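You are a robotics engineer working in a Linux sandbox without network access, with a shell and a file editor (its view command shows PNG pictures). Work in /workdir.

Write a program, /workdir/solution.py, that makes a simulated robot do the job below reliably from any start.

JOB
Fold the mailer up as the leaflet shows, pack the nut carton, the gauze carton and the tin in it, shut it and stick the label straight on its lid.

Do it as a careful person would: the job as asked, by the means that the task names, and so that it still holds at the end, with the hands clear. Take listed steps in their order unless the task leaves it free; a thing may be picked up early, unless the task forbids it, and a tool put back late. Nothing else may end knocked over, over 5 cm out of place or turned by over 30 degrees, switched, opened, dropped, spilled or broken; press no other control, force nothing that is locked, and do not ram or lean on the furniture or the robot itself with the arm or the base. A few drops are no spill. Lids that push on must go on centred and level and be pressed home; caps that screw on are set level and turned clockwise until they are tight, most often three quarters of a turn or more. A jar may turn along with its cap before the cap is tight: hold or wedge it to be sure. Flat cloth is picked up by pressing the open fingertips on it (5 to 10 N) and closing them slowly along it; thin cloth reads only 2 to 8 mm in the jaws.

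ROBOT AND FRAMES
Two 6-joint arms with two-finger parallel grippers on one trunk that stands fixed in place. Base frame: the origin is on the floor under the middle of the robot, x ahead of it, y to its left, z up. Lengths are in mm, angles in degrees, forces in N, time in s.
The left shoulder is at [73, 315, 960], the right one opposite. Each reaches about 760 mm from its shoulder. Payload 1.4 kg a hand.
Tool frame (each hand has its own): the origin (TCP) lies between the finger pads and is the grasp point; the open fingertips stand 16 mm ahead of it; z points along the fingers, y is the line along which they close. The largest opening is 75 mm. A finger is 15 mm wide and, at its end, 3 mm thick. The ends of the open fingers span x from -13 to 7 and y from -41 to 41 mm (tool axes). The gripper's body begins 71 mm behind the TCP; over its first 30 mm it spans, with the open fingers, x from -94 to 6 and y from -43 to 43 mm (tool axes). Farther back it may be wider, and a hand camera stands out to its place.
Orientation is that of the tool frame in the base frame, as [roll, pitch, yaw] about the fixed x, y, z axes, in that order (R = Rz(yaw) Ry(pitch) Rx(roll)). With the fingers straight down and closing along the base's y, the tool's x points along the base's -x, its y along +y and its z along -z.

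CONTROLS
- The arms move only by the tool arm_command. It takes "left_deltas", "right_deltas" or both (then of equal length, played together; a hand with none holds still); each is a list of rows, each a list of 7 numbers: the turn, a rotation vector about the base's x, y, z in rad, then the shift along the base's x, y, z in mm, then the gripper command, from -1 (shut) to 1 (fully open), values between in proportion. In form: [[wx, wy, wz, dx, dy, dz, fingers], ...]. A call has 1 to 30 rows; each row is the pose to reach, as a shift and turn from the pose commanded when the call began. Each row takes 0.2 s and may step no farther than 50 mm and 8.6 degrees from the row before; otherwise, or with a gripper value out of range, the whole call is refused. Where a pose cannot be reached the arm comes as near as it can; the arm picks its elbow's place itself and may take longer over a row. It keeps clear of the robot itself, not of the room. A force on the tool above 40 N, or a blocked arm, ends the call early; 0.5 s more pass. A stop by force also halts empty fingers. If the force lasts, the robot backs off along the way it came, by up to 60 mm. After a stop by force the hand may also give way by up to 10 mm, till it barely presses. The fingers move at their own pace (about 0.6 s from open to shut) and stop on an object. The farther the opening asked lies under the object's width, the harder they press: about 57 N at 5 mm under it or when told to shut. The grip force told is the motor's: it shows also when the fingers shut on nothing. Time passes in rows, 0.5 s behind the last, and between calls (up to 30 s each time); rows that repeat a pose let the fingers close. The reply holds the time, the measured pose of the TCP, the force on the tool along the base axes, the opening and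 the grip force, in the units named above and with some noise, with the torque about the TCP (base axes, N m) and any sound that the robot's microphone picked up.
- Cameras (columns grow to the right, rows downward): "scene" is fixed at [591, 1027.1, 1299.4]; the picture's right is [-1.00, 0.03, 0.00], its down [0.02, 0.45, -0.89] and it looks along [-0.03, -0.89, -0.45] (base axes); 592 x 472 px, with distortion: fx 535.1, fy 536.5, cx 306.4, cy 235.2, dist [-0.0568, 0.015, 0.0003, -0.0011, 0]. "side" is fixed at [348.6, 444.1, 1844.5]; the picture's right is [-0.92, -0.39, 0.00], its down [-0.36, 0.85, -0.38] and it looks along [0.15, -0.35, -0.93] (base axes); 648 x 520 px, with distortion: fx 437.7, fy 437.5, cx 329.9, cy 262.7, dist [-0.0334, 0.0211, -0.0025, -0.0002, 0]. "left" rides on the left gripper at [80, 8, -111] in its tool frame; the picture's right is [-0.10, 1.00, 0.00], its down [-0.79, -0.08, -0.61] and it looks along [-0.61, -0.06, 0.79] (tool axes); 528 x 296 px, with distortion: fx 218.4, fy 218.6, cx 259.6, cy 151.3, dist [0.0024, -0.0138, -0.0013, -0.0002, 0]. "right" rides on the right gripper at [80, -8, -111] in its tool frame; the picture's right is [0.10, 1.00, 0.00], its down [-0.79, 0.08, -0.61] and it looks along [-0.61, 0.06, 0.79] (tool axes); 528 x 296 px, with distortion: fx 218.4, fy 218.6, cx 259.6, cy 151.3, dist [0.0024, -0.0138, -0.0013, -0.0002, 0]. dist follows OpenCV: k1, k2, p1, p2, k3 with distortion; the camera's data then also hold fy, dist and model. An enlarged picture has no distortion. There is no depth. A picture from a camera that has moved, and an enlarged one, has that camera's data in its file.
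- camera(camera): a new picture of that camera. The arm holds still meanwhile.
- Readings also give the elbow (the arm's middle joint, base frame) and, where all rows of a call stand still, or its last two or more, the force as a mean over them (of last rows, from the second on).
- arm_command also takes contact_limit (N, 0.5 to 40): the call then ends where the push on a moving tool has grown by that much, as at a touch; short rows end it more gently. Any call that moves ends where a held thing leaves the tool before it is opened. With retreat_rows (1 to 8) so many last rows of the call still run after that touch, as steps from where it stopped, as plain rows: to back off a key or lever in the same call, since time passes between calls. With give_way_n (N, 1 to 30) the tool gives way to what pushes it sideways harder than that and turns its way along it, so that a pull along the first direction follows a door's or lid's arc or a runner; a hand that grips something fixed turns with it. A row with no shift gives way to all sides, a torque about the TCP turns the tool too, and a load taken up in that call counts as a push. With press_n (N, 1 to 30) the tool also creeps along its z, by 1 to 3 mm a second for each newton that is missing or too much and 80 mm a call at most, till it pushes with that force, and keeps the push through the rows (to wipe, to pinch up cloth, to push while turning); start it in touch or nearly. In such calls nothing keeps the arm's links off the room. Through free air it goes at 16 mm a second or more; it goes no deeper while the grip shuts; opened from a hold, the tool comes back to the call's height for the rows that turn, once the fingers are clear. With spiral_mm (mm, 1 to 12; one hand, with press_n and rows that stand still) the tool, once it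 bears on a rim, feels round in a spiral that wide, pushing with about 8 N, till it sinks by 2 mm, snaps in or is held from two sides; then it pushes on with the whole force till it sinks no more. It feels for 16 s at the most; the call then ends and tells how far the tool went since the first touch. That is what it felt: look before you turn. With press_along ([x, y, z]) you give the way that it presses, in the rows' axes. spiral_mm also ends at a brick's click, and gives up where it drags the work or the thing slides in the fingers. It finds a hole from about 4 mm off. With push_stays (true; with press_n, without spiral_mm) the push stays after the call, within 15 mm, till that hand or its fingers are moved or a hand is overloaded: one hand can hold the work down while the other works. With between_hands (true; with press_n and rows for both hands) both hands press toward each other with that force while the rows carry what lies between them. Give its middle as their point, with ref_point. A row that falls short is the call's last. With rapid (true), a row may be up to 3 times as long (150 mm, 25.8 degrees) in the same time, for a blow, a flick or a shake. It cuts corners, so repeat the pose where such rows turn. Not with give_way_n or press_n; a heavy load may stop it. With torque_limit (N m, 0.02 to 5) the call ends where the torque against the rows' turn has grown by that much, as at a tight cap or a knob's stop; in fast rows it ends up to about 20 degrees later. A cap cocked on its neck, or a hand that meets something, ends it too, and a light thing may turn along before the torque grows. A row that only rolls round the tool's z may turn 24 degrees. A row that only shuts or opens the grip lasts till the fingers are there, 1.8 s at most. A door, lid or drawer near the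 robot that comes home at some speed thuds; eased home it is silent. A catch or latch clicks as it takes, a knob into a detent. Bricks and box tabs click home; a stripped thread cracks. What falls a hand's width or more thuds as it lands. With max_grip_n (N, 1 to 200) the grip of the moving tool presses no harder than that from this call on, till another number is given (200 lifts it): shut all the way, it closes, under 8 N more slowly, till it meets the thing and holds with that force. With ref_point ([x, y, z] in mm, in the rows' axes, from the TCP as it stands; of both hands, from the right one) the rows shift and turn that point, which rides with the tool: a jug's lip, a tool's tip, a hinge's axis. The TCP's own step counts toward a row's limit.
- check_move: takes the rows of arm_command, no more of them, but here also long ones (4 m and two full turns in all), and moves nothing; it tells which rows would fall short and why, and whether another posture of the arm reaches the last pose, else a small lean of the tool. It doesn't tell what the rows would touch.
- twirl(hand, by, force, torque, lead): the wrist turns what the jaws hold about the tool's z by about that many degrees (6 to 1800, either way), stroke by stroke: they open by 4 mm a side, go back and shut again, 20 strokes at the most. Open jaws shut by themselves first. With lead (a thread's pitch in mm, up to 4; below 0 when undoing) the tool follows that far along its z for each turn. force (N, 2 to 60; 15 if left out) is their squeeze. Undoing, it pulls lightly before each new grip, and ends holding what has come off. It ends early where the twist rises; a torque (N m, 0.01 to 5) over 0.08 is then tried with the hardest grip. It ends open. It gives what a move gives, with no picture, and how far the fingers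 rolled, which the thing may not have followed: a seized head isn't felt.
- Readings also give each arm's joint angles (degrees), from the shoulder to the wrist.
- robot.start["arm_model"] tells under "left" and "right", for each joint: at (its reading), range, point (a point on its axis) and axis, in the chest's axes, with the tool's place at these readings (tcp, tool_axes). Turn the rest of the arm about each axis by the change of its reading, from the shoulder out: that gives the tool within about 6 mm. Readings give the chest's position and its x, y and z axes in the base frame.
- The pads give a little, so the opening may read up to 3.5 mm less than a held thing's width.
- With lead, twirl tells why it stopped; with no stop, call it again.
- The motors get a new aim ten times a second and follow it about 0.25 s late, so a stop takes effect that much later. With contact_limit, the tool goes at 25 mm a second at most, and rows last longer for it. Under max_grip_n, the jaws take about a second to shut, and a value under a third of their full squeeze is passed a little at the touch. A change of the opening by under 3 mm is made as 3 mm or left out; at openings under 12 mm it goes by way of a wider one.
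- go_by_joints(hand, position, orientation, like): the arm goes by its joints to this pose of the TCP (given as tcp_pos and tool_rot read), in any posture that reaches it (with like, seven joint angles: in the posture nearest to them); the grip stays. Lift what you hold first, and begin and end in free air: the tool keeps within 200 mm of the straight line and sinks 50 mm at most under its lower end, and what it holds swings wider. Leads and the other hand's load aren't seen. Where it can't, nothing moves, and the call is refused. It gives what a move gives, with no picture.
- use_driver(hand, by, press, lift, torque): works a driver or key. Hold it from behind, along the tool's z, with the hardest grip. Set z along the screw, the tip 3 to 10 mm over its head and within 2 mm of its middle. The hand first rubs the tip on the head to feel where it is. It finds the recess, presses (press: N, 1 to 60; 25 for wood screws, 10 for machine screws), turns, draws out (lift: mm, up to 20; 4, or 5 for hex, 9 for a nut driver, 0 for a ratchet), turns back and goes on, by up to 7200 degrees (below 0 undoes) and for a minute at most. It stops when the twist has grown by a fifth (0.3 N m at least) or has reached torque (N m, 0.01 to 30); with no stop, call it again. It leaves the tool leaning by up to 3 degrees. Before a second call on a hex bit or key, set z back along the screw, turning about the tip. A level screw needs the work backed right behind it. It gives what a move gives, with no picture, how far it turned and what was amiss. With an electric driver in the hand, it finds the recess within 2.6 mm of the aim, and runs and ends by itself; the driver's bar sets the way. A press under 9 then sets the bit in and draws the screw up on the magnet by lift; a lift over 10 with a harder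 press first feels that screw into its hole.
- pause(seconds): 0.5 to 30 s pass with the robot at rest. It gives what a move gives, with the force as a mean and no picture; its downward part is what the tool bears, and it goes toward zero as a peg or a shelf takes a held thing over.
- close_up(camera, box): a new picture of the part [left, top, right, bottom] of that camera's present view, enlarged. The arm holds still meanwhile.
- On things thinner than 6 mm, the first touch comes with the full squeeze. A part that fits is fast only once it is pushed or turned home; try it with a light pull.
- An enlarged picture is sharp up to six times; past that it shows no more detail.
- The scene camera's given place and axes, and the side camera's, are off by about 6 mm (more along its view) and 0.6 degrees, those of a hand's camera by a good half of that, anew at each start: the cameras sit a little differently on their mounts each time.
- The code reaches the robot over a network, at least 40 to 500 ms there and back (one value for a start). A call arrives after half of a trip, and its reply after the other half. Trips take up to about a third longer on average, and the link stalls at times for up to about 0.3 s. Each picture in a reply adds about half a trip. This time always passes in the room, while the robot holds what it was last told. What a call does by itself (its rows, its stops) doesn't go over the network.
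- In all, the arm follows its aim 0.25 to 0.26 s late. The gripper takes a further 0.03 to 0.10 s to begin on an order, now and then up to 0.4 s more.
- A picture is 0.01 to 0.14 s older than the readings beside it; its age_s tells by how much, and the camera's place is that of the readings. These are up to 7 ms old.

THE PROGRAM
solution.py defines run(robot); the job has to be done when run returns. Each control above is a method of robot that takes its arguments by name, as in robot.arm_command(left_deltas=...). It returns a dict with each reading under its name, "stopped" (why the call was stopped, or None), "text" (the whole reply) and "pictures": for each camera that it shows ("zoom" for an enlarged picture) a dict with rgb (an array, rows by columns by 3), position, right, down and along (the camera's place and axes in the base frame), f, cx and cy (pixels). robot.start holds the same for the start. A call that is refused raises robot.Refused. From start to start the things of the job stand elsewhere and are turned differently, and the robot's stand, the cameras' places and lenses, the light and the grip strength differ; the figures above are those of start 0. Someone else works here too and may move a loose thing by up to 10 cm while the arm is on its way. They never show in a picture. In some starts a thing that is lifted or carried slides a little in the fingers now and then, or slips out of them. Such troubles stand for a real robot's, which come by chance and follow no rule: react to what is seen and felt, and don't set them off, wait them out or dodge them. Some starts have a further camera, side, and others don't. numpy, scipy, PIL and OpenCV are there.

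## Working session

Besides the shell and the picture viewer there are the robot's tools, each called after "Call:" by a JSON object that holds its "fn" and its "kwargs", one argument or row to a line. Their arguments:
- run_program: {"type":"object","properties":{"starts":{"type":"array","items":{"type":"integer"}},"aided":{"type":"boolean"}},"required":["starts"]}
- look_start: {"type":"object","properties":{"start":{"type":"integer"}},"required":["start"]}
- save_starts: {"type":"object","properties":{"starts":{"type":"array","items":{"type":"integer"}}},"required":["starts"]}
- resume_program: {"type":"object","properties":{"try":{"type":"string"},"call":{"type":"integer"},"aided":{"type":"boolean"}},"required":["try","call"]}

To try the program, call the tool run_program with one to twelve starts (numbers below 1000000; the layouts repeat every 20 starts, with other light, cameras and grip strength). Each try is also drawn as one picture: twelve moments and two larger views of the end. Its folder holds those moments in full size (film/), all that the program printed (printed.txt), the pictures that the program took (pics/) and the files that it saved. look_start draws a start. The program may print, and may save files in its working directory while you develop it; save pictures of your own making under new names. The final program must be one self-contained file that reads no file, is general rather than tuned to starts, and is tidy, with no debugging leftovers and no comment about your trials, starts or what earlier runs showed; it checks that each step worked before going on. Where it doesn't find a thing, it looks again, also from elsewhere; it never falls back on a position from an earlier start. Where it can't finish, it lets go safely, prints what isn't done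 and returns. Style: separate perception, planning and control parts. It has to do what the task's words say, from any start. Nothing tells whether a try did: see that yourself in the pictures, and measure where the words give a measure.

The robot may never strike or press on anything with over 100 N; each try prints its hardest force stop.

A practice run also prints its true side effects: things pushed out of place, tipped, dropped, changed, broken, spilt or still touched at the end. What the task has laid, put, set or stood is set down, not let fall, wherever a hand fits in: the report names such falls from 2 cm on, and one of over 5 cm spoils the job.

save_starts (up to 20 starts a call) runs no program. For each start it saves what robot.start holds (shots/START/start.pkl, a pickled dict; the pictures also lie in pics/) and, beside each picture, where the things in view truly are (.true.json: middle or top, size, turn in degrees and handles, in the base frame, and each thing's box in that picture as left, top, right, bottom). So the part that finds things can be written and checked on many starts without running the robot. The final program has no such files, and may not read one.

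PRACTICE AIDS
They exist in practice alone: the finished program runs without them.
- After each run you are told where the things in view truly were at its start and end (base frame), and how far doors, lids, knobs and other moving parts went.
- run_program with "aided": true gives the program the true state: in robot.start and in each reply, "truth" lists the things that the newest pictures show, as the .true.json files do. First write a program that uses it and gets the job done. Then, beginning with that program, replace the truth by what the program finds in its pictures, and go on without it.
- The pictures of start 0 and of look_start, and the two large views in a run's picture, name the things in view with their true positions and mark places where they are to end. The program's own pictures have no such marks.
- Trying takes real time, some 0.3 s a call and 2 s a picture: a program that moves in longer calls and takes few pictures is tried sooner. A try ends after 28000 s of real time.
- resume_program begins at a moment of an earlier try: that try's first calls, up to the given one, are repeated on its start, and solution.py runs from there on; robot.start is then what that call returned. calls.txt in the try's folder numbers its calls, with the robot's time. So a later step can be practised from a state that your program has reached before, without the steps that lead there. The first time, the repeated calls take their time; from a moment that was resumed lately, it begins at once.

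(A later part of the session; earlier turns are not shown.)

```bash
cd /workdir && cat src/ctl.py src/dev.py; cat /tmp/e.py
```

```text
DEAD_UP, DEAD_DOWN = vec(.33, 1.28, .72, .75, .72, .55), vec(.33, 1.4, 1.1, .75, .72, .55)
STIFFNESS = vec(80, 80, 80, 10, 10, 10)


def read_pose(reply, hand):
    return frame(Rotation.from_euler('xyz', reply[hand + '_tool_rot'], degrees=True).as_matrix(), reply[hand + '_tcp_pos'])


def lead(heading):
    """How far a joint's aim has to run ahead of it to overcome its friction."""
    return heading * np.where(heading > 0, DEAD_UP, DEAD_DOWN)


class Failed(Exception):
    """A step could not be done."""


class Goal:
    """A true tool pose to pass through, with the opening there and a force to push with."""

    def __init__(self, pose, gap=None, push=(0, 0, 0)):
        self.pose, self.gap, self.push = pose, gap, vec(*push)


class Rig:
    """Drives the soft arms to true poses, and takes pictures."""

    def __init__(self, robot, world):
        self.robot, self.world, self.reply = robot, world, robot.start
        self.aimed = {h: read_pose(self.reply, h) for h in HANDS}
        self.heading = {h: np.zeros(6) for h in HANDS}
        self.gap = {h: min(75.0, self.reply[h + '_finger_gap']) for h in HANDS}
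        self.push = {h: np.zeros(3) for h in HANDS}
        self.sounds = []
        for hand in HANDS:
            MOUNTS[hand] = inverse(self.aimed[hand]) @ View(robot.start['pictures'][hand]).given
        self.cameras = {name: View(p, name, self.postures()) for name, p in robot.start['pictures'].items()}
        self.goal = {h: self.tool(h) for h in HANDS}

    def joints(self, hand):
        q = joints_for(hand, read_pose(self.reply, hand))
        coarse = np.delete(np.array(self.reply[hand + '_joint angles'], float), 2)
        return coarse if q is None or np.abs(q - coarse).max() > 0.5 else (q + coarse) / 2

    def posture(self, hand):
        return Posture(hand, self.joints(hand), self.heading[hand], max(0.0, self.reply[hand + '_finger_gap']))

    def postures(self):
        return {h: self.posture(h) for h in HANDS}

    def tool(self, hand):
        return self.world.tool(self.posture(hand))

    def tip(self, hand):
        return apply(self.tool(hand), TIP)

    def force(self, hand):
        return np.array(self.reply.get(hand + '_mean force', self.reply[hand + '_ft_force']), float)

    def opening(self, hand):
        return self.reply[hand + '_finger_gap']

    def _joints_to_read(self, hand, pose, heading, error):
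        """The joint readings at which the tool truly has this pose; error is the last known read-to-true step."""
        for _ in range(2):
            read = pose @ inverse(error)
            q = joints_for(hand, read)
            if q is None:
                raise Failed(f'the {hand} arm cannot reach {np.round(pose[:3, 3])}')
            error = inverse(read) @ self.world.tool(Posture(hand, q, heading, 0))
        exact = joints_for(hand, pose @ inverse(error))
        return q if exact is None else exact, error

    def _aims(self, hand, goals):
        """Poses to command for these goals, ahead of them by the joints' friction and the push; with the headings."""
        last, heading, out = self.joints(hand), self.heading[hand].copy(), []
        error = inverse(link_frames(hand, last)[-1]) @ self.tool(hand)
        play = self.world.x[self.world.at[hand]][18:24]
        for goal in goals:
            q, error = self._joints_to_read(hand, goal.pose, heading, error)
            turned = np.where(np.abs(q - last) > 0.12, np.sign(q - last), heading)
            q += (turned - heading) * play
            last = np.where((q - last) * turned > 0, q, last)
            heading = turned
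            frames = link_frames(hand, q)
            strain = np.degrees(joint_levers(hand, frames, apply(frames[6], TIP)) @ goal.push / 1000 / STIFFNESS)
            share = np.clip(np.abs(strain) / DEAD_UP, 0, 1)
            ahead = lead(heading) * (1 - share) + lead(np.where(heading * strain < 0, heading * goal_slides(goal), np.sign(strain))) * share
            aim = np.clip(q + ahead + strain, LIMITS[:, 0] + .7, LIMITS[:, 1] - .7)
            out.append((link_frames(hand, aim)[-1], goal.gap, heading))
        return out

    def _resample(self, paths, speed, turn):
        """Cut the hands' paths, which have equally many goals, into rows of at most this length and turn."""
        rows = {h: [] for h in paths}
        last = {h: Goal(self.goal[h], self.gap[h], self.push[h]) for h in paths}
        for i in range(max(map(len, paths.values()))):
            ends = {h: p[min(i, len(p) - 1)] for h, p in paths.items()}
            ends = {h: g if isinstance(g, Goal) else Goal(g) for h, g in ends.items()}
            count = 1 + int(max(max(np.divide(apart(last[h].pose, ends[h].pose), (speed, turn))) for h in paths))
            for h, b in ends.items():
                a = last[h]
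                gap = a.gap if b.gap is None else b.gap
                rows[h] += [Goal(blend(a.pose, b.pose, s), a.gap + s * (gap - a.gap), a.push + s * (b.push - a.push))
                            for s in np.arange(1, count + 1) / count]
                last[h] = rows[h][-1]
        return rows

    def _send(self, aims, **options):
        """Play rows of (pose, opening, heading). Returns False if the robot ended them early."""
        steps = {h: [] for h in aims}
        for i in range(len(next(iter(aims.values())))):
            before = {h: steps[h][-1][0] if steps[h] else self.aimed[h] for h in aims}
            count = 1 + int(max(max(np.divide(apart(before[h], aims[h][i][0]), (48, 8.3))) for h in aims))
            for h in aims:
                pose, gap, heading = aims[h][i]
                steps[h] += [(blend(before[h], pose, (k + 1) / count), gap, heading) for k in range(count)]
        for first in range(0, len(next(iter(steps.values()))), 30):
            rows = {}
            for h, todo in steps.items():
                A = self.aimed[h]
                rows[h + '_deltas'] = [np.r_[rotvec_of(P[:3, :3] @ A[:3, :3].T), P[:3, 3] - A[:3, 3],
                                             np.clip(gap / 37.5 - 1, -1, 1)].tolist() for P, gap, _ in todo[first:first + 30]]
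            self.reply = self.robot.arm_command(**rows, **options)
            for h, todo in steps.items():
                self.aimed[h], self.gap[h], self.heading[h] = todo[first:first + 30][-1]
            self.after_call()
            if self.reply['stopped']:
                for h in steps:
                    self.aimed[h] = read_pose(self.reply, h)
                    self.goal[h], self.push[h] = self.tool(h), np.zeros(3)
                return False
        return True

    def after_call(self):
        pass

    def move(self, paths, speed=25.0, turn=6.0, dwell=1, **options):
        """Lead one hand or both through goals (or bare poses). Speed and turn are per row."""
        rows = self._resample(paths, speed, turn)
        aims = {h: self._aims(h, r) for h, r in rows.items()}
        for h, r in rows.items():
            self.goal[h], self.push[h] = r[-1].pose, r[-1].push
        return self._send({h: a + a[-1:] * dwell for h, a in aims.items()}, **options)

    def settle(self, hand, within=1.0, tries=4):
        """In free air, nudge the joints until the fingertip is this near its goal. Returns how near it is."""
        for attempt in range(tries + 1):
            miss = np.linalg.norm(self.tip(hand) - apply(self.goal[hand], TIP))
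            if miss <= within or attempt == tries:
                return miss
            now, heading = self.joints(hand), self.heading[hand]
            frames = link_frames(hand, now)
            q, _ = self._joints_to_read(hand, self.goal[hand], heading, inverse(frames[6]) @ self.tool(hand))
            levers = np.radians(joint_levers(hand, frames, apply(frames[6], TIP))).T
            wanted, best = apply(self.goal[hand], TIP) - self.tip(hand), None
            for flips in np.ndindex(2, 1, 2, 2, 2, 1):
                way = np.where(flips, -1, 1) * np.where(heading == 0, 1, heading)
                A = np.vstack([levers, np.eye(6) * 0.6]) * way
                size, cost = nnls(A, np.r_[wanted, 0.6 * (q - now)])
                cost += 0.35 * sum(flips)
                if best is None or cost < best[0]:
                    best = cost, way, size * way
            _, way, change = best
            play = self.world.x[self.world.at[hand]][18:24]
            aim = np.where(way == heading, joints_for(hand, self.aimed[hand]), now + lead(way) + 2 * play * way) + change
            aim = np.clip(aim, LIMITS[:, 0] + .7, LIMITS[:, 1] - .7)
            self._send({hand: [(link_frames(hand, aim)[-1], self.gap[hand], way)] * 2})

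    def picture(self, camera, around=None):
        """A new view; with points to keep in it, an enlarged one."""
        if around is None:
            picture = self.robot.camera(camera=camera)['pictures'][camera]
        else:
            whole = self.cameras[camera]
            whole.postures = self.postures()
            pixels = whole.project(around, self.world.camera_pose(whole))
            low = np.clip(pixels.min(0) - 4, 0, whole.size - 40)
            high = np.clip(pixels.max(0) + 4, low + 40, whole.size)
            picture = self.robot.close_up(camera=camera, box=[int(v) for v in (*low, *high)])['pictures']['zoom']
        view = View(picture, camera, self.postures())
        view.pose = self.world.camera_pose(view)
        return view


def goal_slides(goal):
    return 1.0


# ---- development helpers (not in the final program)
import pickle, base64, zlib, time
np.set_printoptions(suppress=True, precision=1, linewidth=200)
SHORT={'front wall':'front','back wall':'back','lid':'lid','tuck flap':'tuck'}
for _s,_t in (('left','L'),('right','R')):
    for _a,_b in (('front ear','front_ear'),('back ear','back_ear'),('outer wall','outer'),('wall top','top'),('inner wall','inner'),('lid wing','wing')): SHORT[_s+' '+_a]=_b+_t
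def abbr(n): return n.replace('front_ear','fe').replace('back_ear','be').replace('outer','o').replace('inner','i').replace('wing','w').replace('top','t').replace('front','F').replace('back','B')
class DevRig(Rig):
    shots=[];truth={};fresh={};log=[];ncall=0
    def after_call(s):
        for l in s.reply['text'].split('\n'):
            if not l.startswith(('left_','right_','time','chest')) and 'allow a turn' not in l: print('   !',l[:200])
        s.note(s.reply)
    def note(s,r):
        DevRig.fresh={}
        for t in r.get('truth',[]):
            s.truth[t['name']]=t
            if 'now' in t: DevRig.fresh[SHORT[t['name'][7:]]]=t['now']
    def say(s,tag,hands=HANDS):
        Mi=inverse(s.world.ground);t=f"{tag:8s}"
        for h in hands:
            p=apply(Mi,s.tip(h));c=apply(Mi@s.goal[h],TIP)
            t+=f" {h[0]}{p} e{c-p} F{(Mi[:3,:3]@s.force(h)).round()}"
        m=s.truth.get('mailer')
        if m: t+=f" M{apply(Mi,m['centre']).round()} {wrap(m['yaw']-s.world.x[5]):.0f} {m['tilt']} "+' '.join(f'{abbr(n)}={a:.0f}' for n,a in s.fresh.items() if abs(a)>0)
        print(' '.join(t.split()).replace('[ ','['))
    def keep(s,v,overlay=False,tag=''):
        im=v.rgb.copy()
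        if overlay:
            _,px,_,_,seen=s.world.edges_in(v,s.world.panels())
            for p in px[seen]: cv2.circle(im,(int(round(p[0])),int(round(p[1]))),1,(255,0,0),-1)
        k=min(400/im.shape[1],300/im.shape[0]);im=cv2.resize(im,None,fx=k,fy=k,interpolation=cv2.INTER_AREA)
        o=np.zeros((300,400,3),np.uint8);o[:im.shape[0],:im.shape[1]]=im[:300,:400];cv2.putText(o,f'{len(s.shots)} {tag}',(3,14),0,.5,(255,255,0));s.shots.append(o)
        ims=s.shots[(len(s.shots)-1)//16*16:];ims=ims+[o*0]*(-len(ims)%4)
        cv2.imwrite(f'mont{(len(s.shots)-1)//16}.jpg',np.vstack([np.hstack(ims[i:i+4]) for i in range(0,len(ims),4)])[...,::-1])
    def snap(s,cam='scene',at=(0,0,60),w=200,tag=''):
        if cam in HANDS: v=s.picture(cam)
        else:
            c=apply(s.world.ground,at);R=s.cameras[cam].pose[:3,:3]
            v=s.picture(cam,[c+w*(R[:,0]+.75*R[:,1])*k for k in (-1,1)])
        s.keep(v,tag=tag);s.record([v],tag);return v
    def record(s,views,tag):
        d=dict(tag=tag,x=s.world.x.copy(),cov=s.world.cov.astype(float),fresh=dict(s.fresh),mailer=s.truth.get('mailer'),mounts=MOUNTS,
          views=[dict(camera=v.camera,post={h:(p.q,p.heading,p.gap) for h,p in v.postures.items()},pic=dict(rgb=cv2.imencode('.png',v.rgb)[1],right=v.given[:3,0],down=v.given[:3,1],along=v.given[:3,2],position=v.given[:3,3],f=v.f[0],fy=v.f[1],cx=v.centre[0],cy=v.centre[1],dist=v.dist)) for v in views])
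        with open('views.pkl','ab') as f: pickle.dump(d,f)
    def checkpoint(s,name,extra=None):
        s.reply=s.robot.pause(seconds=0.5);s.note(s.reply)
        d={k:getattr(s,k) for k in s.__dict__ if k not in ('robot','world','reply','cameras')}
        cams={n:dict(rgb=v.rgb.shape,right=v.given[:3,0],down=v.given[:3,1],along=v.given[:3,2],position=v.given[:3,3],f=v.f[0],fy=v.f[1],cx=v.centre[0],cy=v.centre[1],dist=v.dist) for n,v in s.cameras.items()}
        pickle.dump(dict(rig=d,world=s.world.__dict__,cams=cams,mounts=MOUNTS,extra=extra),open(f'ck_{name}_{s.reply["time_s"]}.pkl','wb'))
def restore(robot,blob):
    d=pickle.loads(zlib.decompress(base64.b64decode(blob)))
    w=World();w.__dict__.update(d['world']);MOUNTS.update(d['mounts'])
    r=DevRig.__new__(DevRig);r.__dict__.update(d['rig']);r.robot=robot;r.world=w;r.reply=robot.start;r.note(robot.start)
    r.cameras={n:View(dict(c,rgb=np.zeros(c['rgb'],np.uint8)),n,r.postures()) for n,c in d['cams'].items()}
    r.extra=d['extra']
    return w,r
def at(w,p,R,tip=TIP): return w.ground@frame(R,np.asarray(p,float)-R@tip)
def run(robot):
    w,r=restore(robot,CK)
    Rr=aim((-.6,0,-1),(1,0,0)); G=w.ground[:3,:3]
    r.move({'right':[Goal(at(w,(70,55,130),Rr),50),at(w,(70,55,12),Rr)]})
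    r.move({'right':[at(w,(70,55,1),Rr)]*3+[Goal(at(w,(70,55,3),Rr),50,(0,0,-12))]},speed=2)
    Rl=aim((0,.05,-1),(-1,0,0));gap=0;tip=vec(1.5,1.5*np.sign(Rl[1,1]),16);X=-30
    def where(): return apply(inverse(w.ground)@r.tool('left'),tip)
    def say(t): print(t,where(),(G.T@r.force('left')).round(),{abbr(k):v for k,v in r.fresh.items() if v},r.truth['mailer']['tilt'],r.truth['mailer']['yaw'])
    def P(a,L,off=0):
        c,s=np.cos(np.radians(a)),np.sin(np.radians(a));return at(w,(X,-54-L*c-off*s,L*s-off*c),Rl,tip)
    for F,v in ((3,1),(5,2),(2,2)):
        r.move({'left':[Goal(at(w,(X,-135,60),Rl,tip),gap),at(w,(X,-132,10),Rl,tip)]})
        r.move({'left':[at(w,(X,-130,-1),Rl,tip)]},speed=2);say('down')
        r.move({'left':[at(w,(X,-121,-1.5),Rl,tip)]},speed=1);say('touch')
        r.move({'left':[Goal(at(w,(X,-124,-1),Rl,tip),gap,G@(0,F,0))]},speed=1);say('push')
        for a in (3,8,15):
            c,s=np.cos(np.radians(a)),np.sin(np.radians(a))
            r.move({'left':[Goal(P(a,70),gap,G@(0,F*c,-F*s))]},speed=v);say(a)
        if r.fresh['front']>8: break
    else: return
    r.move({'left':[P(25,67,3),P(35,63,5)]},speed=3);say(30)
    r.snap(tag='35')
    r.move({'left':[P(30,76),P(25,90)]},speed=5);say('rel');last=8
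    tip=TIP;Rl=aim((.2,0.2,-1),(-1,0,0));r.move({'left':[Goal(P(25,90),0)]},dwell=3)
    for top in (60,90,110,130,150,170,170):
        r.move({'left':[P(a,90) for a in np.linspace(90 if top>60 else 20,last,6)]},speed=20)
        r.move({'left':[P(last,70,3)]+[P(a,55,3.5) for a in np.linspace(max(last,35),top,8)]},speed=5,dwell=3);say(top)
        if top in (90,170): r.snap(tag=str(top))
        r.move({'left':[P(top-25,60,3.5),P(top-45,95,3.5)]},speed=8,dwell=3);a=r.fresh['front']
        r.reply=robot.pause(seconds=10);r.note(r.reply);print('   back to',a,r.fresh['front']);last=max(10,r.fresh['front']-25)
    r.snap();r.snap('left');r.snap('right');r.snap('side')
    r.reply=robot.pause(seconds=30);r.note(r.reply);say('wait')
```

View /workdir/leaflet.png

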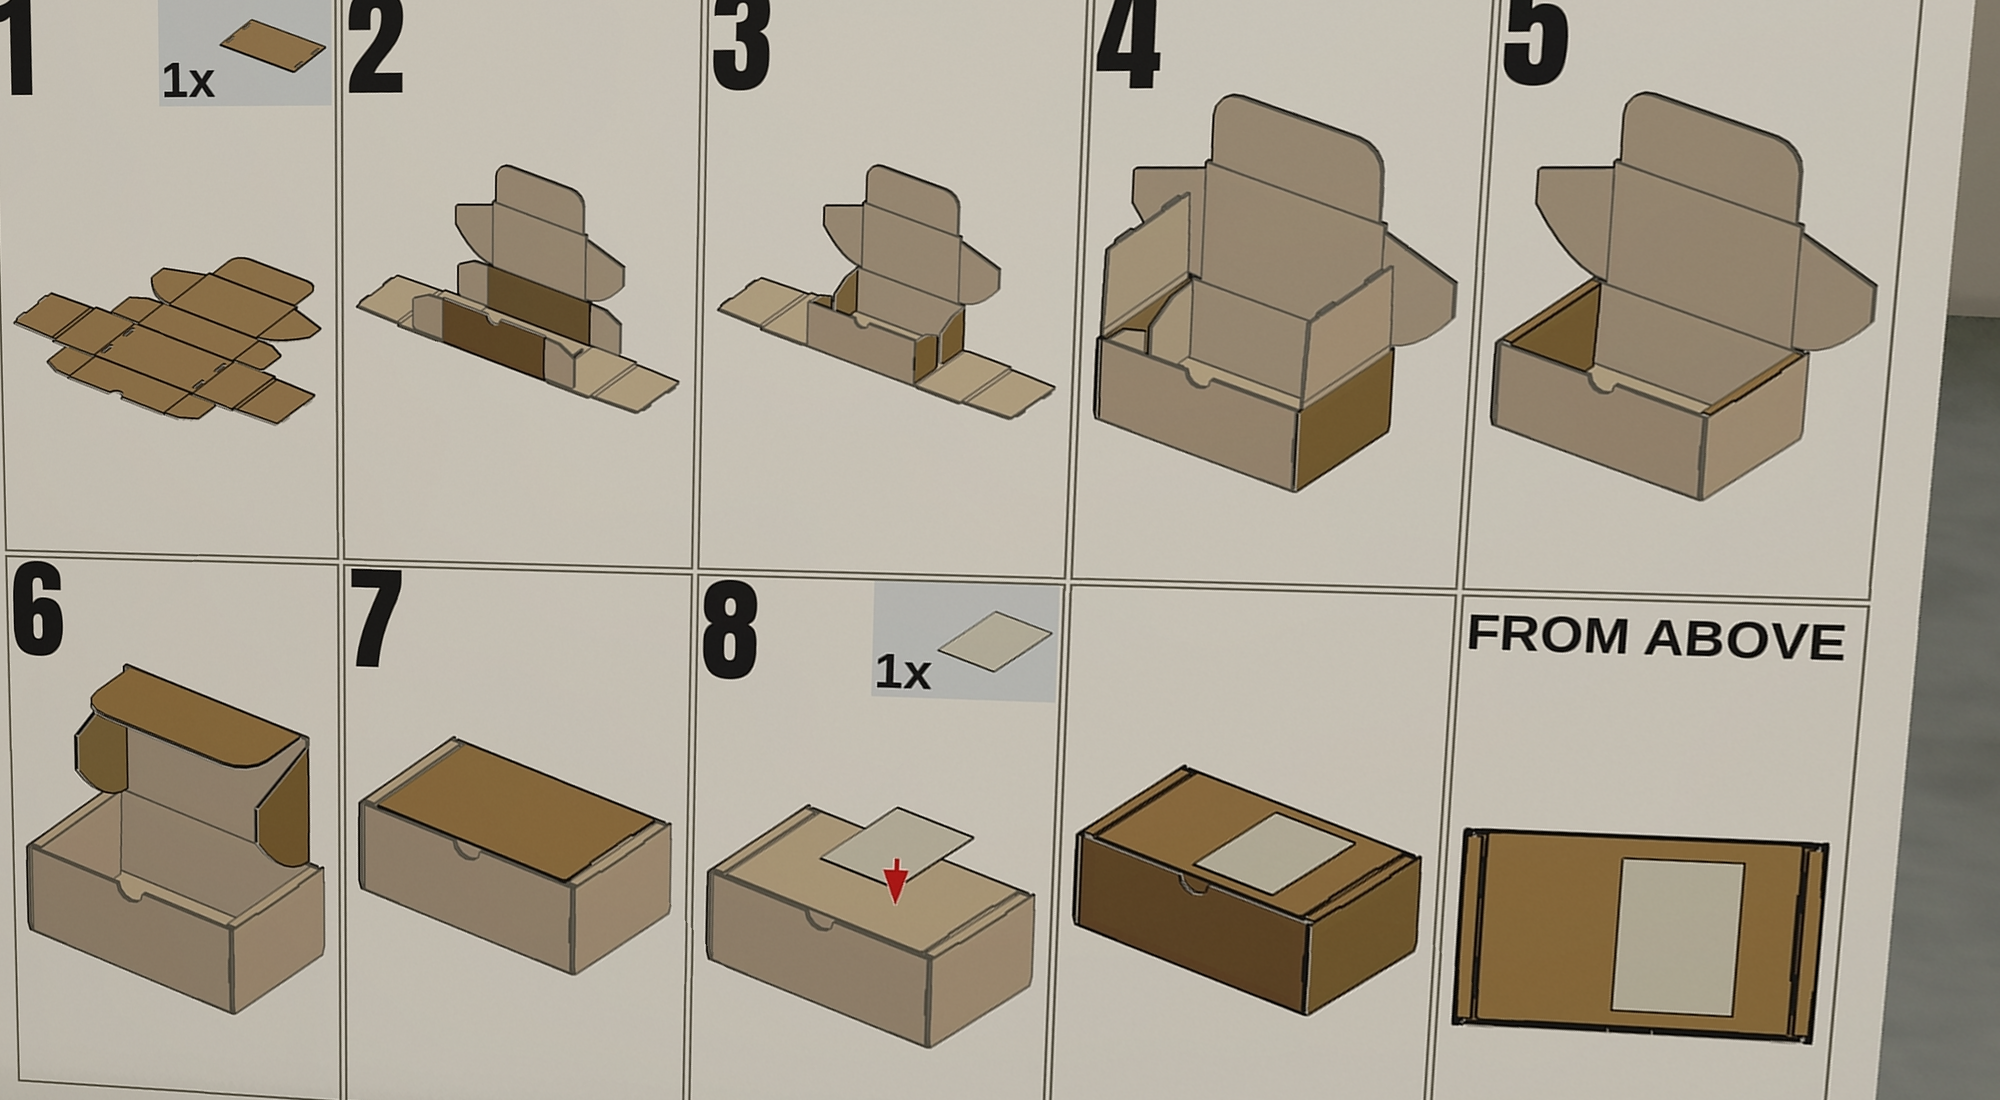

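View /workdir/start0/pics/000_side.png

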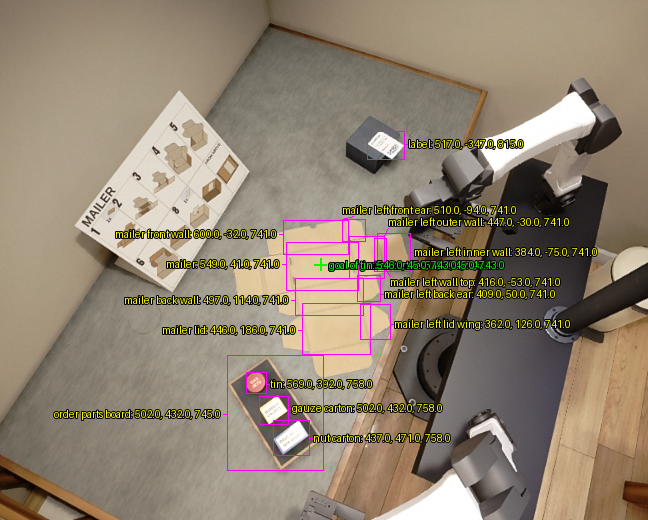

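```bash
cd /workdir && ls runs; python3 lay.py; python3 - <<'E'
import json
d=json.load(open('shots/1/pics/000_side.true.json')) if __import__('os').path.exists('shots/1/pics/000_side.true.json') else None
import glob
print(glob.glob('shots/1/*'),glob.glob('shots/1/pics/*'))
E
```

```text
002_start0
003_start3
004_start13
005_start1
006_start1
007_start1
007_start19
008_start1
009_start1
010_start1
011_start1
012_start1
013_start1
0 ['scene', 'right', 'left', 'side'] chest [-0.1, 0.0, 960.0] L [251.9, 589.1, 954.4] R [267.7, -57.4, 954.5] scene [ 591.  1027.1 1299.4] (472, 592, 3) side [ 348.6  444.1 1844.5]
     mailer [549.0, 41.0, 741.0] [176.0, 108.0, 3.0] 35.0
     label [517.0, -347.0, 815.0] [60.0, 85.0, 0.0] -104.0
     nut carton [437.0, 471.0, 758.0] [72.0, 42.0, 17.0] -121.0
     gauze carton [502.0, 432.0, 758.0] [52.0, 44.0, 17.0] -121.0
     tin [569.0, 392.0, 758.0] [48.0, 48.0, 17.0] -121.0
     order parts board [502.0, 432.0, 745.0] [120.0, 240.0, 10.0] -121.0
     ['nut carton', 'gauze carton', 'tin', 'label', 'order parts board'] 16
1 ['scene', 'right', 'left', 'side'] chest [-0.1, -0.1, 960.0] L [285.9, 563.1, 956.0] R [284.5, -425.5, 953.3] scene [ 322.3 1028.6 1068.6] (472, 592, 3) side [ 329.8  -13.6 1886.1]
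     mailer [404.0, -60.0, 741.0] [176.0, 108.0, 3.0] -97.0
     label [484.0, -322.0, 815.0] [60.0, 85.0, 0.0] -72.0
     nut carton [609.0, 330.0, 758.0] [72.0, 42.0, 17.0] 74.0
     gauze carton [537.0, 351.0, 758.0] [52.0, 44.0, 17.0] 74.0
     tin [462.0, 372.0, 758.0] [48.0, 48.0, 17.0] 74.0
     order parts board [537.0, 351.0, 745.0] [120.0, 240.0, 10.0] 74.0
     ['nut carton', 'gauze carton', 'tin', 'label', 'label feeder', 'order parts board'] 15
2 ['scene', 'right', 'left', 'side'] chest [-0.1, 0.0, 960.0] L [318.3, 394.9, 954.3] R [269.8, 13.7, 957.4] scene [ 138.8  987.  1092.2] (472, 592, 3) side [ 316.8 -206.8 1821.1]
     mailer [486.0, 130.0, 741.0] [176.0, 108.0, 3.0] -148.0
     label [459.0, -263.0, 815.0] [60.0, 85.0, 0.0] -83.0
     nut carton [454.0, 446.0, 758.0] [72.0, 42.0, 17.0] 98.0
     gauze carton [380.0, 435.0, 758.0] [52.0, 44.0, 17.0] 98.0
     tin [302.0, 424.0, 758.0] [48.0, 48.0, 17.0] 98.0
     order parts board [380.0, 435.0, 745.0] [120.0, 240.0, 10.0] 98.0
     ['nut carton', 'gauze carton', 'tin', 'label', 'order parts board'] 16
3 ['scene', 'right', 'left', 'side'] chest [0.1, 0.1, 959.9] L [338.7, 204.3, 956.1] R [302.2, -138.3, 955.1] scene [ -93.2 1064.1 1222.5] (472, 592, 3) side [ 267.9  268.9 1763.5]
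     mailer [461.0, -60.0, 741.0] [176.0, 108.0, 3.0] 45.0
     label [356.0, -349.0, 815.0] [60.0, 85.0, 0.0] -82.0
     nut carton [427.0, 252.0, 758.0] [72.0, 42.0, 17.0] -97.0
     gauze carton [501.0, 243.0, 758.0] [52.0, 44.0, 17.0] -97.0
     tin [578.0, 233.0, 758.0] [48.0, 48.0, 17.0] -97.0
     order parts board [501.0, 243.0, 745.0] [120.0, 240.0, 10.0] -97.0
     ['nut carton', 'gauze carton', 'tin', 'label', 'order parts board'] 16
4 ['scene', 'right', 'left', 'side'] chest [0.0, 0.1, 960.1] L [284.0, 565.1, 956.2] R [285.7, -426.6, 951.8] scene [ 703.5  963.6 1296.5] (472, 592, 3) side [ 327.   341.2 1855.5]
     mailer [437.0, 9.0, 741.0] [176.0, 108.0, 3.0] -127.0
     label [474.0, -348.0, 815.0] [60.0, 85.0, 0.0] -73.0
     nut carton [513.0, 344.0, 758.0] [72.0, 42.0, 17.0] -118.0
     gauze carton [579.0, 309.0, 758.0] [52.0, 44.0, 17.0] -118.0
     tin [648.0, 272.0, 758.0] [48.0, 48.0, 17.0] -118.0
     order parts board [579.0, 309.0, 745.0] [120.0, 240.0, 10.0] -118.0
     ['nut carton', 'gauze carton', 'tin', 'label', 'label feeder', 'order parts board'] 13
5 ['scene', 'right', 'left', 'side'] chest [-0.0, -0.1, 960.2] L [256.4, 585.3, 954.4] R [266.4, -54.7, 955.1] scene [ 329.2 1057.  1078.8] (472, 592, 3) side [ 283.   375.7 1851.9]
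     mailer [475.0, 38.0, 741.0] [176.0, 108.0, 3.0] -50.0
     label [441.0, -374.0, 815.0] [60.0, 85.0, 0.0] -102.0
     nut carton [509.0, 353.0, 758.0] [72.0, 42.0, 17.0] 71.0
     gauze carton [438.0, 377.0, 758.0] [52.0, 44.0, 17.0] 71.0
     tin [364.0, 402.0, 758.0] [48.0, 48.0, 17.0] 71.0
     order parts board [438.0, 377.0, 745.0] [120.0, 240.0, 10.0] 71.0
     ['nut carton', 'gauze carton', 'tin', 'label', 'order parts board'] 16
6 ['scene', 'right', 'left', 'side'] chest [-0.0, 0.0, 960.0] L [286.5, 170.3, 1015.2] R [274.3, -443.2, 953.6] scene [ 209.6  841.2 1201.5] (472, 592, 3) side [ 242.8 -250.9 1856. ]
     mailer [453.0, -60.0, 741.0] [176.0, 108.0, 3.0] -71.0
     label [483.0, -370.0, 815.0] [60.0, 85.0, 0.0] -104.0
     nut carton [453.0, 257.0, 758.0] [72.0, 42.0, 17.0] 80.0
     gauze carton [379.0, 271.0, 758.0] [52.0, 44.0, 17.0] 80.0
     tin [302.0, 285.0, 758.0] [48.0, 48.0, 17.0] 80.0
     order parts board [379.0, 271.0, 745.0] [120.0, 240.0, 10.0] 80.0
     ['nut carton', 'gauze carton', 'tin', 'label', 'order parts board', 'label feeder'] 16
7 ['scene', 'right', 'left', 'side'] chest [0.0, 0.0, 960.1] L [251.8, 588.1, 955.8] R [270.0, -4.4, 956.9] scene [ 388.7 1006.7 1322.5] (472, 592, 3) side [ 394.4  135.5 1908.1]
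     mailer [482.0, 84.0, 741.0] [176.0, 108.0, 3.0] -152.0
     label [470.0, -345.0, 815.0] [60.0, 85.0, 0.0] -87.0
     nut carton [422.0, 364.0, 758.0] [72.0, 42.0, 17.0] -89.0
     gauze carton [497.0, 365.0, 758.0] [52.0, 44.0, 17.0] -89.0
     tin [575.0, 366.0, 758.0] [48.0, 48.0, 17.0] -89.0
     order parts board [497.0, 365.0, 745.0] [120.0, 240.0, 10.0] -89.0
     ['nut carton', 'gauze carton', 'tin', 'label', 'order parts board'] 16
8 ['scene', 'right', 'left', 'side'] chest [-0.2, 0.1, 959.9] L [191.3, 520.1, 1022.6] R [305.8, -382.1, 953.8] scene [ -12.1  934.9 1080. ] (472, 592, 3) side [ 388.2    5.9 1925.2]
     mailer [471.0, 37.0, 741.0] [176.0, 108.0, 3.0] -31.0
     label [523.0, -256.0, 815.0] [60.0, 85.0, 0.0] -121.0
     nut carton [529.0, 402.0, 758.0] [72.0, 42.0, 17.0] 39.0
     gauze carton [481.0, 460.0, 758.0] [52.0, 44.0, 17.0] 39.0
     tin [432.0, 520.0, 758.0] [48.0, 48.0, 17.0] 39.0
     order parts board [481.0, 460.0, 745.0] [120.0, 240.0, 10.0] 39.0
     ['nut carton', 'gauze carton', 'tin', 'label', 'label feeder', 'order parts board'] 10
9 ['scene', 'right', 'left', 'side'] chest [0.1, 0.2, 960.1] L [301.0, 549.7, 957.0] R [276.4, -440.1, 954.7] scene [ -55.3  845.5 1108.4] (472, 592, 3) side [ 302.7   58.5 1907.3]
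     mailer [467.0, -21.0, 741.0] [176.0, 108.0, 3.0] -86.0
     label [480.0, -454.0, 815.0] [60.0, 85.0, 0.0] -62.0
     nut carton [589.0, 273.0, 758.0] [72.0, 42.0, 17.0] 78.0
     gauze carton [516.0, 288.0, 758.0] [52.0, 44.0, 17.0] 78.0
     tin [440.0, 304.0, 758.0] [48.0, 48.0, 17.0] 78.0
     order parts board [516.0, 288.0, 745.0] [120.0, 240.0, 10.0] 78.0
     ['nut carton', 'gauze carton', 'tin', 'label', 'label feeder', 'order parts board'] 12
10 ['scene', 'right', 'left', 'side'] chest [-0.1, -0.1, 960.2] L [260.6, 581.7, 955.8] R [295.5, -404.6, 954.0] scene [-407.9 1016.2 1330.6] (472, 592, 3) side [ 303.9  417.  1828.3]
     mailer [449.0, 13.0, 741.0] [176.0, 108.0, 3.0] -106.0
     label [483.0, -355.0, 815.0] [60.0, 85.0, 0.0] -129.0
     nut carton [471.0, 382.0, 758.0] [72.0, 42.0, 17.0] 101.0
     gauze carton [398.0, 367.0, 758.0] [52.0, 44.0, 17.0] 101.0
     tin [321.0, 352.0, 758.0] [48.0, 48.0, 17.0] 101.0
     order parts board [398.0, 367.0, 745.0] [120.0, 240.0, 10.0] 101.0
     ['nut carton', 'gauze carton', 'tin', 'label', 'label feeder', 'order parts board'] 13
11 ['scene', 'right', 'left', 'side'] chest [-0.0, -0.1, 960.0] L [258.7, 465.8, 975.7] R [312.3, -111.3, 956.4] scene [ -82.   815.7 1211.7] (472, 592, 3) side [ 220.3  174.7 1912. ]
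     mailer [411.0, -93.0, 741.0] [176.0, 108.0, 3.0] -149.0
     label [358.0, -480.0, 815.0] [60.0, 85.0, 0.0] -117.0
     nut carton [540.0, 217.0, 758.0] [72.0, 42.0, 17.0] 43.0
     gauze carton [489.0, 272.0, 758.0] [52.0, 44.0, 17.0] 43.0
     tin [436.0, 329.0, 758.0] [48.0, 48.0, 17.0] 43.0
     ['nut carton', 'gauze carton', 'tin', 'label'] 16
12 ['scene', 'right', 'left', 'side'] chest [-0.1, 0.0, 959.9] L [260.6, 470.2, 953.9] R [313.5, -106.4, 956.2] scene [ -84.  1179.9 1138.2] (472, 592, 3) side [ 423.4  374.7 1844.4]
     mailer [471.0, -101.0, 741.0] [176.0, 108.0, 3.0] -122.0
     label [538.0, -447.0, 815.0] [60.0, 85.0, 0.0] -94.0
     nut carton [611.0, 220.0, 758.0] [72.0, 42.0, 17.0] 42.0
     gauze carton [561.0, 276.0, 758.0] [52.0, 44.0, 17.0] 42.0
     tin [509.0, 334.0, 758.0] [48.0, 48.0, 17.0] 42.0
     ['nut carton', 'gauze carton', 'tin', 'label'] 16
13 ['scene', 'right', 'left', 'side'] chest [-0.1, 0.0, 960.0] L [248.0, 590.0, 956.7] R [300.0, -395.9, 954.2] scene [ 712.8 1022.4 1235.3] (472, 592, 3) side [ 159.  -123.9 1854.7]
     mailer [458.0, 24.0, 741.0] [176.0, 108.0, 3.0] -61.0
     label [426.0, -348.0, 815.0] [60.0, 85.0, 0.0] -91.0
     nut carton [506.0, 436.0, 758.0] [72.0, 42.0, 17.0] 112.0
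     gauze carton [436.0, 408.0, 758.0] [52.0, 44.0, 17.0] 112.0
     tin [364.0, 379.0, 758.0] [48.0, 48.0, 17.0] 112.0
     order parts board [436.0, 408.0, 745.0] [120.0, 240.0, 10.0] 112.0
     ['nut carton', 'gauze carton', 'tin', 'label', 'label feeder', 'order parts board'] 13
14 ['scene', 'right', 'left', 'side'] chest [-0.1, 0.1, 960.0] L [293.0, 157.5, 985.0] R [286.7, -427.7, 995.0] scene [ 304.5  903.5 1116.9] (472, 592, 3) side [ 335.5  264.3 1811.1]
     mailer [462.0, -72.0, 741.0] [176.0, 108.0, 3.0] -140.0
     label [443.0, -372.0, 815.0] [60.0, 85.0, 0.0] -105.0
     nut carton [370.0, 340.0, 758.0] [72.0, 42.0, 17.0] -70.0
     gauze carton [441.0, 366.0, 758.0] [52.0, 44.0, 17.0] -70.0
     tin [514.0, 394.0, 758.0] [48.0, 48.0, 17.0] -70.0
     order parts board [441.0, 366.0, 745.0] [120.0, 240.0, 10.0] -70.0
     ['nut carton', 'gauze carton', 'tin', 'label', 'label feeder', 'order parts board'] 16
15 ['scene', 'right', 'left', 'side'] chest [-0.1, 0.1, 959.8] L [351.2, 366.4, 955.5] R [268.1, -29.6, 956.4] scene [ -75.4 1181.1 1146.8] (472, 592, 3) side [ 388.9  -38.  1826.7]
     mailer [458.0, 84.0, 741.0] [176.0, 108.0, 3.0] -129.0
     label [460.0, -288.0, 815.0] [60.0, 85.0, 0.0] -68.0
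     nut carton [396.0, 379.0, 758.0] [72.0, 42.0, 17.0] -70.0
     gauze carton [467.0, 404.0, 758.0] [52.0, 44.0, 17.0] -70.0
     tin [540.0, 431.0, 758.0] [48.0, 48.0, 17.0] -70.0
     order parts board [467.0, 404.0, 745.0] [120.0, 240.0, 10.0] -70.0
     ['nut carton', 'gauze carton', 'tin', 'label', 'order parts board'] 16
16 ['scene', 'right', 'left', 'side'] chest [-0.1, -0.1, 959.9] L [359.4, 246.8, 955.0] R [261.7, -68.2, 1014.6] scene [  22.1 1215.7 1241.2] (472, 592, 3) side [  37.6  190.1 2136.5]
     mailer [486.0, 11.0, 741.0] [176.0, 108.0, 3.0] -138.0
     label [506.0, -354.0, 815.0] [60.0, 85.0, 0.0] -57.0
     nut carton [409.0, 307.0, 758.0] [72.0, 42.0, 17.0] -18.0
     gauze carton [432.0, 378.0, 758.0] [52.0, 44.0, 17.0] -18.0
     tin [456.0, 452.0, 758.0] [48.0, 48.0, 17.0] -18.0
     order parts board [432.0, 378.0, 745.0] [120.0, 240.0, 10.0] -18.0
     ['nut carton', 'gauze carton', 'tin', 'label', 'order parts board'] 16
17 ['scene', 'right', 'left', 'side'] chest [-0.1, 0.2, 959.9] L [293.8, 556.5, 957.0] R [311.2, -121.3, 955.2] scene [ 121.2 1318.8 1157.4] (472, 592, 3) side [ 240.6  205.9 1862.5]
     mailer [423.0, -54.0, 741.0] [176.0, 108.0, 3.0] -66.0
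     label [451.0, -392.0, 815.0] [60.0, 85.0, 0.0] -128.0
     nut carton [573.0, 408.0, 758.0] [72.0, 42.0, 17.0] -170.0
     gauze carton [586.0, 334.0, 758.0] [52.0, 44.0, 17.0] -170.0
     tin [599.0, 257.0, 758.0] [48.0, 48.0, 17.0] -170.0
     ['nut carton', 'gauze carton', 'tin', 'label'] 16
18 ['scene', 'right', 'left', 'side'] chest [-0.0, 0.0, 960.1] L [211.7, 506.2, 1009.9] R [294.3, -407.0, 952.8] scene [ 342.4 1017.8 1097.6] (472, 592, 3) side [ 258.7 -183.8 1852.1]
     mailer [438.0, 23.0, 741.0] [176.0, 108.0, 3.0] -60.0
     label [432.0, -306.0, 815.0] [60.0, 85.0, 0.0] -127.0
     nut carton [482.0, 367.0, 758.0] [72.0, 42.0, 17.0] -87.0
     gauze carton [557.0, 371.0, 758.0] [52.0, 44.0, 17.0] -87.0
     tin [635.0, 375.0, 758.0] [48.0, 48.0, 17.0] -87.0
     ['nut carton', 'gauze carton', 'tin', 'label', 'label feeder'] 13
19 ['scene', 'right', 'left', 'side'] chest [0.1, -0.1, 959.9] L [318.4, 283.4, 1008.8] R [307.7, -377.8, 952.9] scene [ 143.  1276.4 1212.1] (472, 592, 3) side [  94.7 -179.  1818.7]
     mailer [398.0, 65.0, 741.0] [176.0, 108.0, 3.0] -92.0
     label [437.0, -221.0, 815.0] [60.0, 85.0, 0.0] -116.0
     nut carton [451.0, 369.0, 758.0] [72.0, 42.0, 17.0] 88.0
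     gauze carton [376.0, 371.0, 758.0] [52.0, 44.0, 17.0] 88.0
     tin [298.0, 374.0, 758.0] [48.0, 48.0, 17.0] 88.0
     order parts board [376.0, 371.0, 745.0] [120.0, 240.0, 10.0] 88.0
     ['nut carton', 'gauze carton', 'tin', 'label', 'label feeder', 'order parts board'] 16
['shots/1/start.pkl', 'shots/1/pics'] ['shots/1/pics/000_scene.png', 'shots/1/pics/000_left.json', 'shots/1/pics/000_left.png', 'shots/1/pics/000_side.true.json', 'shots/1/pics/000_scene.json', 'shots/1/pics/000_scene.true.json', 'shots/1/pics/000_right.true.json', 'shots/1/pics/000_right.png', 'shots/1/pics/000_left.true.json', 'shots/1/pics/000_side.json', 'shots/1/pics/000_right.json', 'shots/1/pics/000_side.png']
```

```bash
cd /workdir && sed -i 's/for F,v in ((3,1),(5,2),(2,2)):/for F,v in ((5,2),(6.5,2),(8,2)):/; s/for a in (3,8,15):/for a in (3,8,15,22):/; s/if r.fresh\[.front.\]>8: break/if r.fresh["front"]>8: break/' /tmp/e.py && sed -i 's/(70,55,/(20,40,/g; s/X=-30/X=-25/' /tmp/e.py && sed -i 's/Rr=aim((-.6,0,-1),(1,0,0))/Rr=aim((-.9,0,-1),(1,0,0))/' /tmp/e.py && ./mk.sh 008 cal < /tmp/e.py; cat runs/013_start1/printed.txt | head -40
```

```text
resume 008_start1 call ['61', '103.4'] 103.4
down [ -30.  -132.5    0.3] [ 0. -0.  3.] {} 0 -97.0
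touch [ -30.  -129.4   -0.1] [-4. -5.  3.] {} 0 -97.0
push [ -30.1 -122.4    0. ] [ 3.  0. -1.] {} 0 -97.0
3 [ -30.4 -122.     3. ] [-1. -4. -2.] {'F': 2.3} 0 -97.0
8 [ -22.1 -113.2   12.8] [ 0.  0. -1.] {'F': 0.9} 0 -97.0
15 [ -22.  -105.    20.2] [ 1. -1. -1.] {'F': 0.9} 0 -97.0
down [ -28.1 -129.1    0.3] [-2. -4.  3.] {'F': 0.9} 0 -97.0
touch [ -28.  -128.1   -0.1] [-3. -4.  2.] {'F': 0.9} 0 -97.0
push [ -29.4 -121.3    0. ] [ 3. -1.  0.] {'F': 0.9} 0 -97.0
3 [ -29.2 -120.5    1.1] [ 3. -0. -2.] {'F': 1.3} 0 -97.0
8 [ -29.8 -120.6    4.3] [-1. -3. -3.] {'F': 4.3} 0 -97.0
15 [ -33.3 -117.6   10.1] [-2. -3. -4.] {'F': 7.5, 'oR': 0.1, 'B': 0.5} 0 -99.0
down [ -31.5 -132.     0.1] [-0. -3.  3.] {'F': 0.2, 'oR': 0.1} 0 -99.0
touch [ -31.6 -130.7   -0. ] [-3. -5.  4.] {'F': 0.2, 'oR': 0.1} 0 -99.0
push [ -28.5 -118.7    0.4] [ 3.  3. -1.] {'F': 0.1, 'oR': 0.1} 0 -99.0
3 [ -27.9 -118.4    3.2] [ 3.  3. -2.] {'F': 0.2, 'oR': 0.1} 0 -99.0
8 [ -23.1 -113.6   10.4] [-0. -1. -1.] {'F': 0.2, 'oR': 0.1} 0 -99.0
15 [ -25.4 -111.    18.7] [ 0. -1. -2.] {'F': 0.2, 'oR': 0.1} 0 -99.0
```

Call:
{"fn": "resume_program", "kwargs": {
  "try": "008_start1",
  "call": 61,
  "aided": true
}}

```text
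start 1: the program ran to its end; ended at 160 s after 26 calls; force stops 0; side effects: parcel is still touched; picture: runs/014_start1/film.png
truly, at the start (base frame, mm): mailer middle [404.0, -60.0, 741.0], turned -97.0 degrees; nut carton middle [609.0, 330.0, 758.0], turned 74.0 degrees; mailer inside top [408.0, -60.0, 743.0], turned -97.0 degrees; gauze carton middle [537.0, 351.0, 758.0], turned 74.0 degrees; tin middle [462.0, 372.0, 758.0], turned 74.0 degrees; label middle [484.0, -322.0, 815.0], turned -72.0 degrees; mailer right inner wall middle [379.0, -259.0, 741.0], turned to 0.0 degrees (shut 90.0, open 0.0); mailer right wall top middle [384.0, -222.0, 741.0], turned to 0.0 degrees (shut 90.0, open 0.0); label feeder middle [522.0, -309.0, 777.0], turned -72.0 degrees; mailer right outer wall middle [388.0, -183.0, 741.0], turned to -0.0 degrees (shut 90.0, open 0.0); mailer right front ear middle [303.0, -157.0, 741.0], turned to -0.0 degrees (shut 90.0, open 0.0); mailer right back ear middle [478.0, -179.0, 741.0], turned to 0.0 degrees (shut 90.0, open 0.0); order parts board middle [537.0, 351.0, 745.0], turned 74.0 degrees; mailer right lid wing middle [567.0, -184.0, 741.0], turned to 0.0 degrees (shut 90.0, open 0.0); mailer front wall middle [315.0, -49.0, 741.0], turned to 0.0 degrees (shut 90.0, open 0.0)
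truly, at the end (base frame, mm): mailer middle [415.0, -62.0, 741.0], turned -100.0 degrees; nut carton middle [609.0, 330.0, 758.0], turned 74.0 degrees; mailer inside top [419.0, -63.0, 743.0], turned -100.0 degrees; gauze carton middle [537.0, 351.0, 758.0], turned 74.0 degrees; tin middle [462.0, 372.0, 758.0], turned 74.0 degrees; label middle [484.0, -322.0, 815.0], turned -72.0 degrees; mailer front wall middle [327.0, -47.0, 742.0], turned to 0.4 degrees (shut 90.0, open 0.0); mailer back wall middle [504.0, -78.0, 741.0], turned to 0.0 degrees (shut 90.0, open 0.0); mailer right back ear middle [483.0, -185.0, 742.0], turned to 0.0 degrees (shut 90.0, open 0.0); mailer right outer wall middle [394.0, -184.0, 742.0], turned to 0.0 degrees (shut 90.0, open 0.0); mailer left front ear middle [348.0, 60.0, 742.0], turned to 0.0 degrees (shut 90.0, open 0.0); mailer right front ear middle [310.0, -154.0, 742.0], turned to 0.0 degrees (shut 90.0, open 0.0); mailer right wall top middle [387.0, -223.0, 742.0], turned to -0.0 degrees (shut 90.0, open 0.0); mailer lid middle [590.0, -93.0, 741.0], turned to -0.0 degrees (shut 90.0, open 0.0); mailer left back ear middle [521.0, 30.0, 742.0], turned to 0.0 degrees (shut 90.0, open 0.0); mailer left outer wall middle [437.0, 60.0, 742.0], turned to 0.0 degrees (shut 90.0, open 0.0)
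truly, parts that move: mailer right inner wall turns from 90 (shut) to 0 (open) degrees: 0 at the start, 0 to 0 on the way, 0 at the end; mailer right wall top turns from 90 (shut) to 0 (open) degrees: 0 at the start, 0 to 0 on the way, -0 at the end; mailer right outer wall turns from 90 (shut) to 0 (open) degrees: -0 at the start, -0 to -0 on the way, 0 at the end; mailer right front ear turns from 90 (shut) to 0 (open) degrees: -0 at the start, -0 to -0 on the way, 0 at the end; mailer right back ear turns from 90 (shut) to 0 (open) degrees: 0 at the start, 0 to 0 on the way, 0 at the end; mailer right lid wing turns from 90 (shut) to 0 (open) degrees: 0 at the start, 0 to 0 on the way, 0 at the end; mailer front wall turns from 90 (shut) to 0 (open) degrees: 0 at the start, 0 to 4.9 on the way, 0.4 at the end; mailer left inner wall turns from 90 (shut) to 0 (open) degrees: 0 at the start, 0 to 0 on the way, 0 at the end
down [ -25.4 -133.5    0.1] [-5. -4.  2.] {} 0 -97.0
touch [ -26.2 -125.9    0. ] [-4. -4.  2.] {} 0 -97.0
push [ -26.4 -120.8    0.3] [ 2. -1. -0.] {} 0 -97.0
3 [ -26.5 -120.4    0.5] [ 1. -1. -2.] {} 0 -97.0
8 [ -26.5 -120.2    5. ] [-2. -3. -3.] {'F': 3.6} 0 -97.0
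15 [-16.3 -96.4  23.1] [ 1.  0. -2.] {'F': 0.4} 0 -97.0
22 [-14.5 -92.2  28.2] [-0. -1. -2.] {'F': 0.4} 0 -97.0
down [ -23.3 -130.2    0.1] [-4. -4.  2.] {'F': 0.4} 0 -97.0
touch [ -23.5 -128.7    0.2] [-3. -5.  3.] {'F': 0.4} 0 -97.0
push [ -24.6 -117.     0.7] [ 2. -3. -1.] {'F': 0.8} 0 -98.0
3 [ -25.  -115.3    1.3] [ 1. -1. -2.] {'F': 0.9} 0 -99.0
8 [ -24.7 -115.2    6.2] [-1. -2. -3.] {'F': 4.9} 0 -99.0
15 [-14.4 -85.6  25.5] [-0. -0. -2.] {'F': 0.3} 0 -99.0
22 [-12.5 -83.5  29.6] [-1.  0. -2.] {'F': 0.3} 0 -99.0
down [ -23.9 -132.2    0.2] [ 0. -1.  4.] {'F': 0.3} 0 -99.0
touch [ -24.6 -129.9    0.1] [-3. -5.  3.] {'F': 0.3} 0 -99.0
push [ -24.1 -110.9    0.7] [ 2. -2. -1.] {'F': 0.2} 0 -100.0
3 [ -24. -108.    3.] [ 3. -3. -3.] {'F': 1.8} 0 -100.0
8 [ -24.2 -108.1    6.3] [-2. -5. -4.] {'F': 4.7} 0 -100.0
15 [-11.9 -77.2  28. ] [-1. -2. -1.] {'F': 0.4} 0 -100.0
22 [-10.1 -75.3  32.6] [-1. -2. -2.] {'F': 0.4} 0 -100.0
```

```bash
cd /workdir && cat > /tmp/top.py <<'E'
import pickle,sys
sys.path.insert(0,'/workdir')
from lib import *
ims=[]
for s in range(20):
    d=pickle.load(open(f'shots/{s}/start.pkl','rb'))
    v=View(d['pictures']['side'],'side')
    X,Y=np.mgrid[900:50:-3.,700:-700:-3.]
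    px=v.project(np.dstack([X,Y,X*0+740]))
    im=sample(v.rgb,px).copy()
    for x in (200,300,400): cv2.line(im,(0,int((900-x)/3)),(30,int((900-x)/3)),(255,0,0)); cv2.line(im,(228,int((900-x)/3)),(238,int((900-x)/3)),(255,0,0))
    cv2.putText(im,str(s),(3,14),0,.5,(255,255,0));ims.append(im)
cv2.imwrite('/tmp/top.jpg',np.vstack([np.hstack(ims[i:i+4]) for i in range(0,20,4)])[...,::-1])
E
python3 /tmp/top.py
```

```text
(no output)
```

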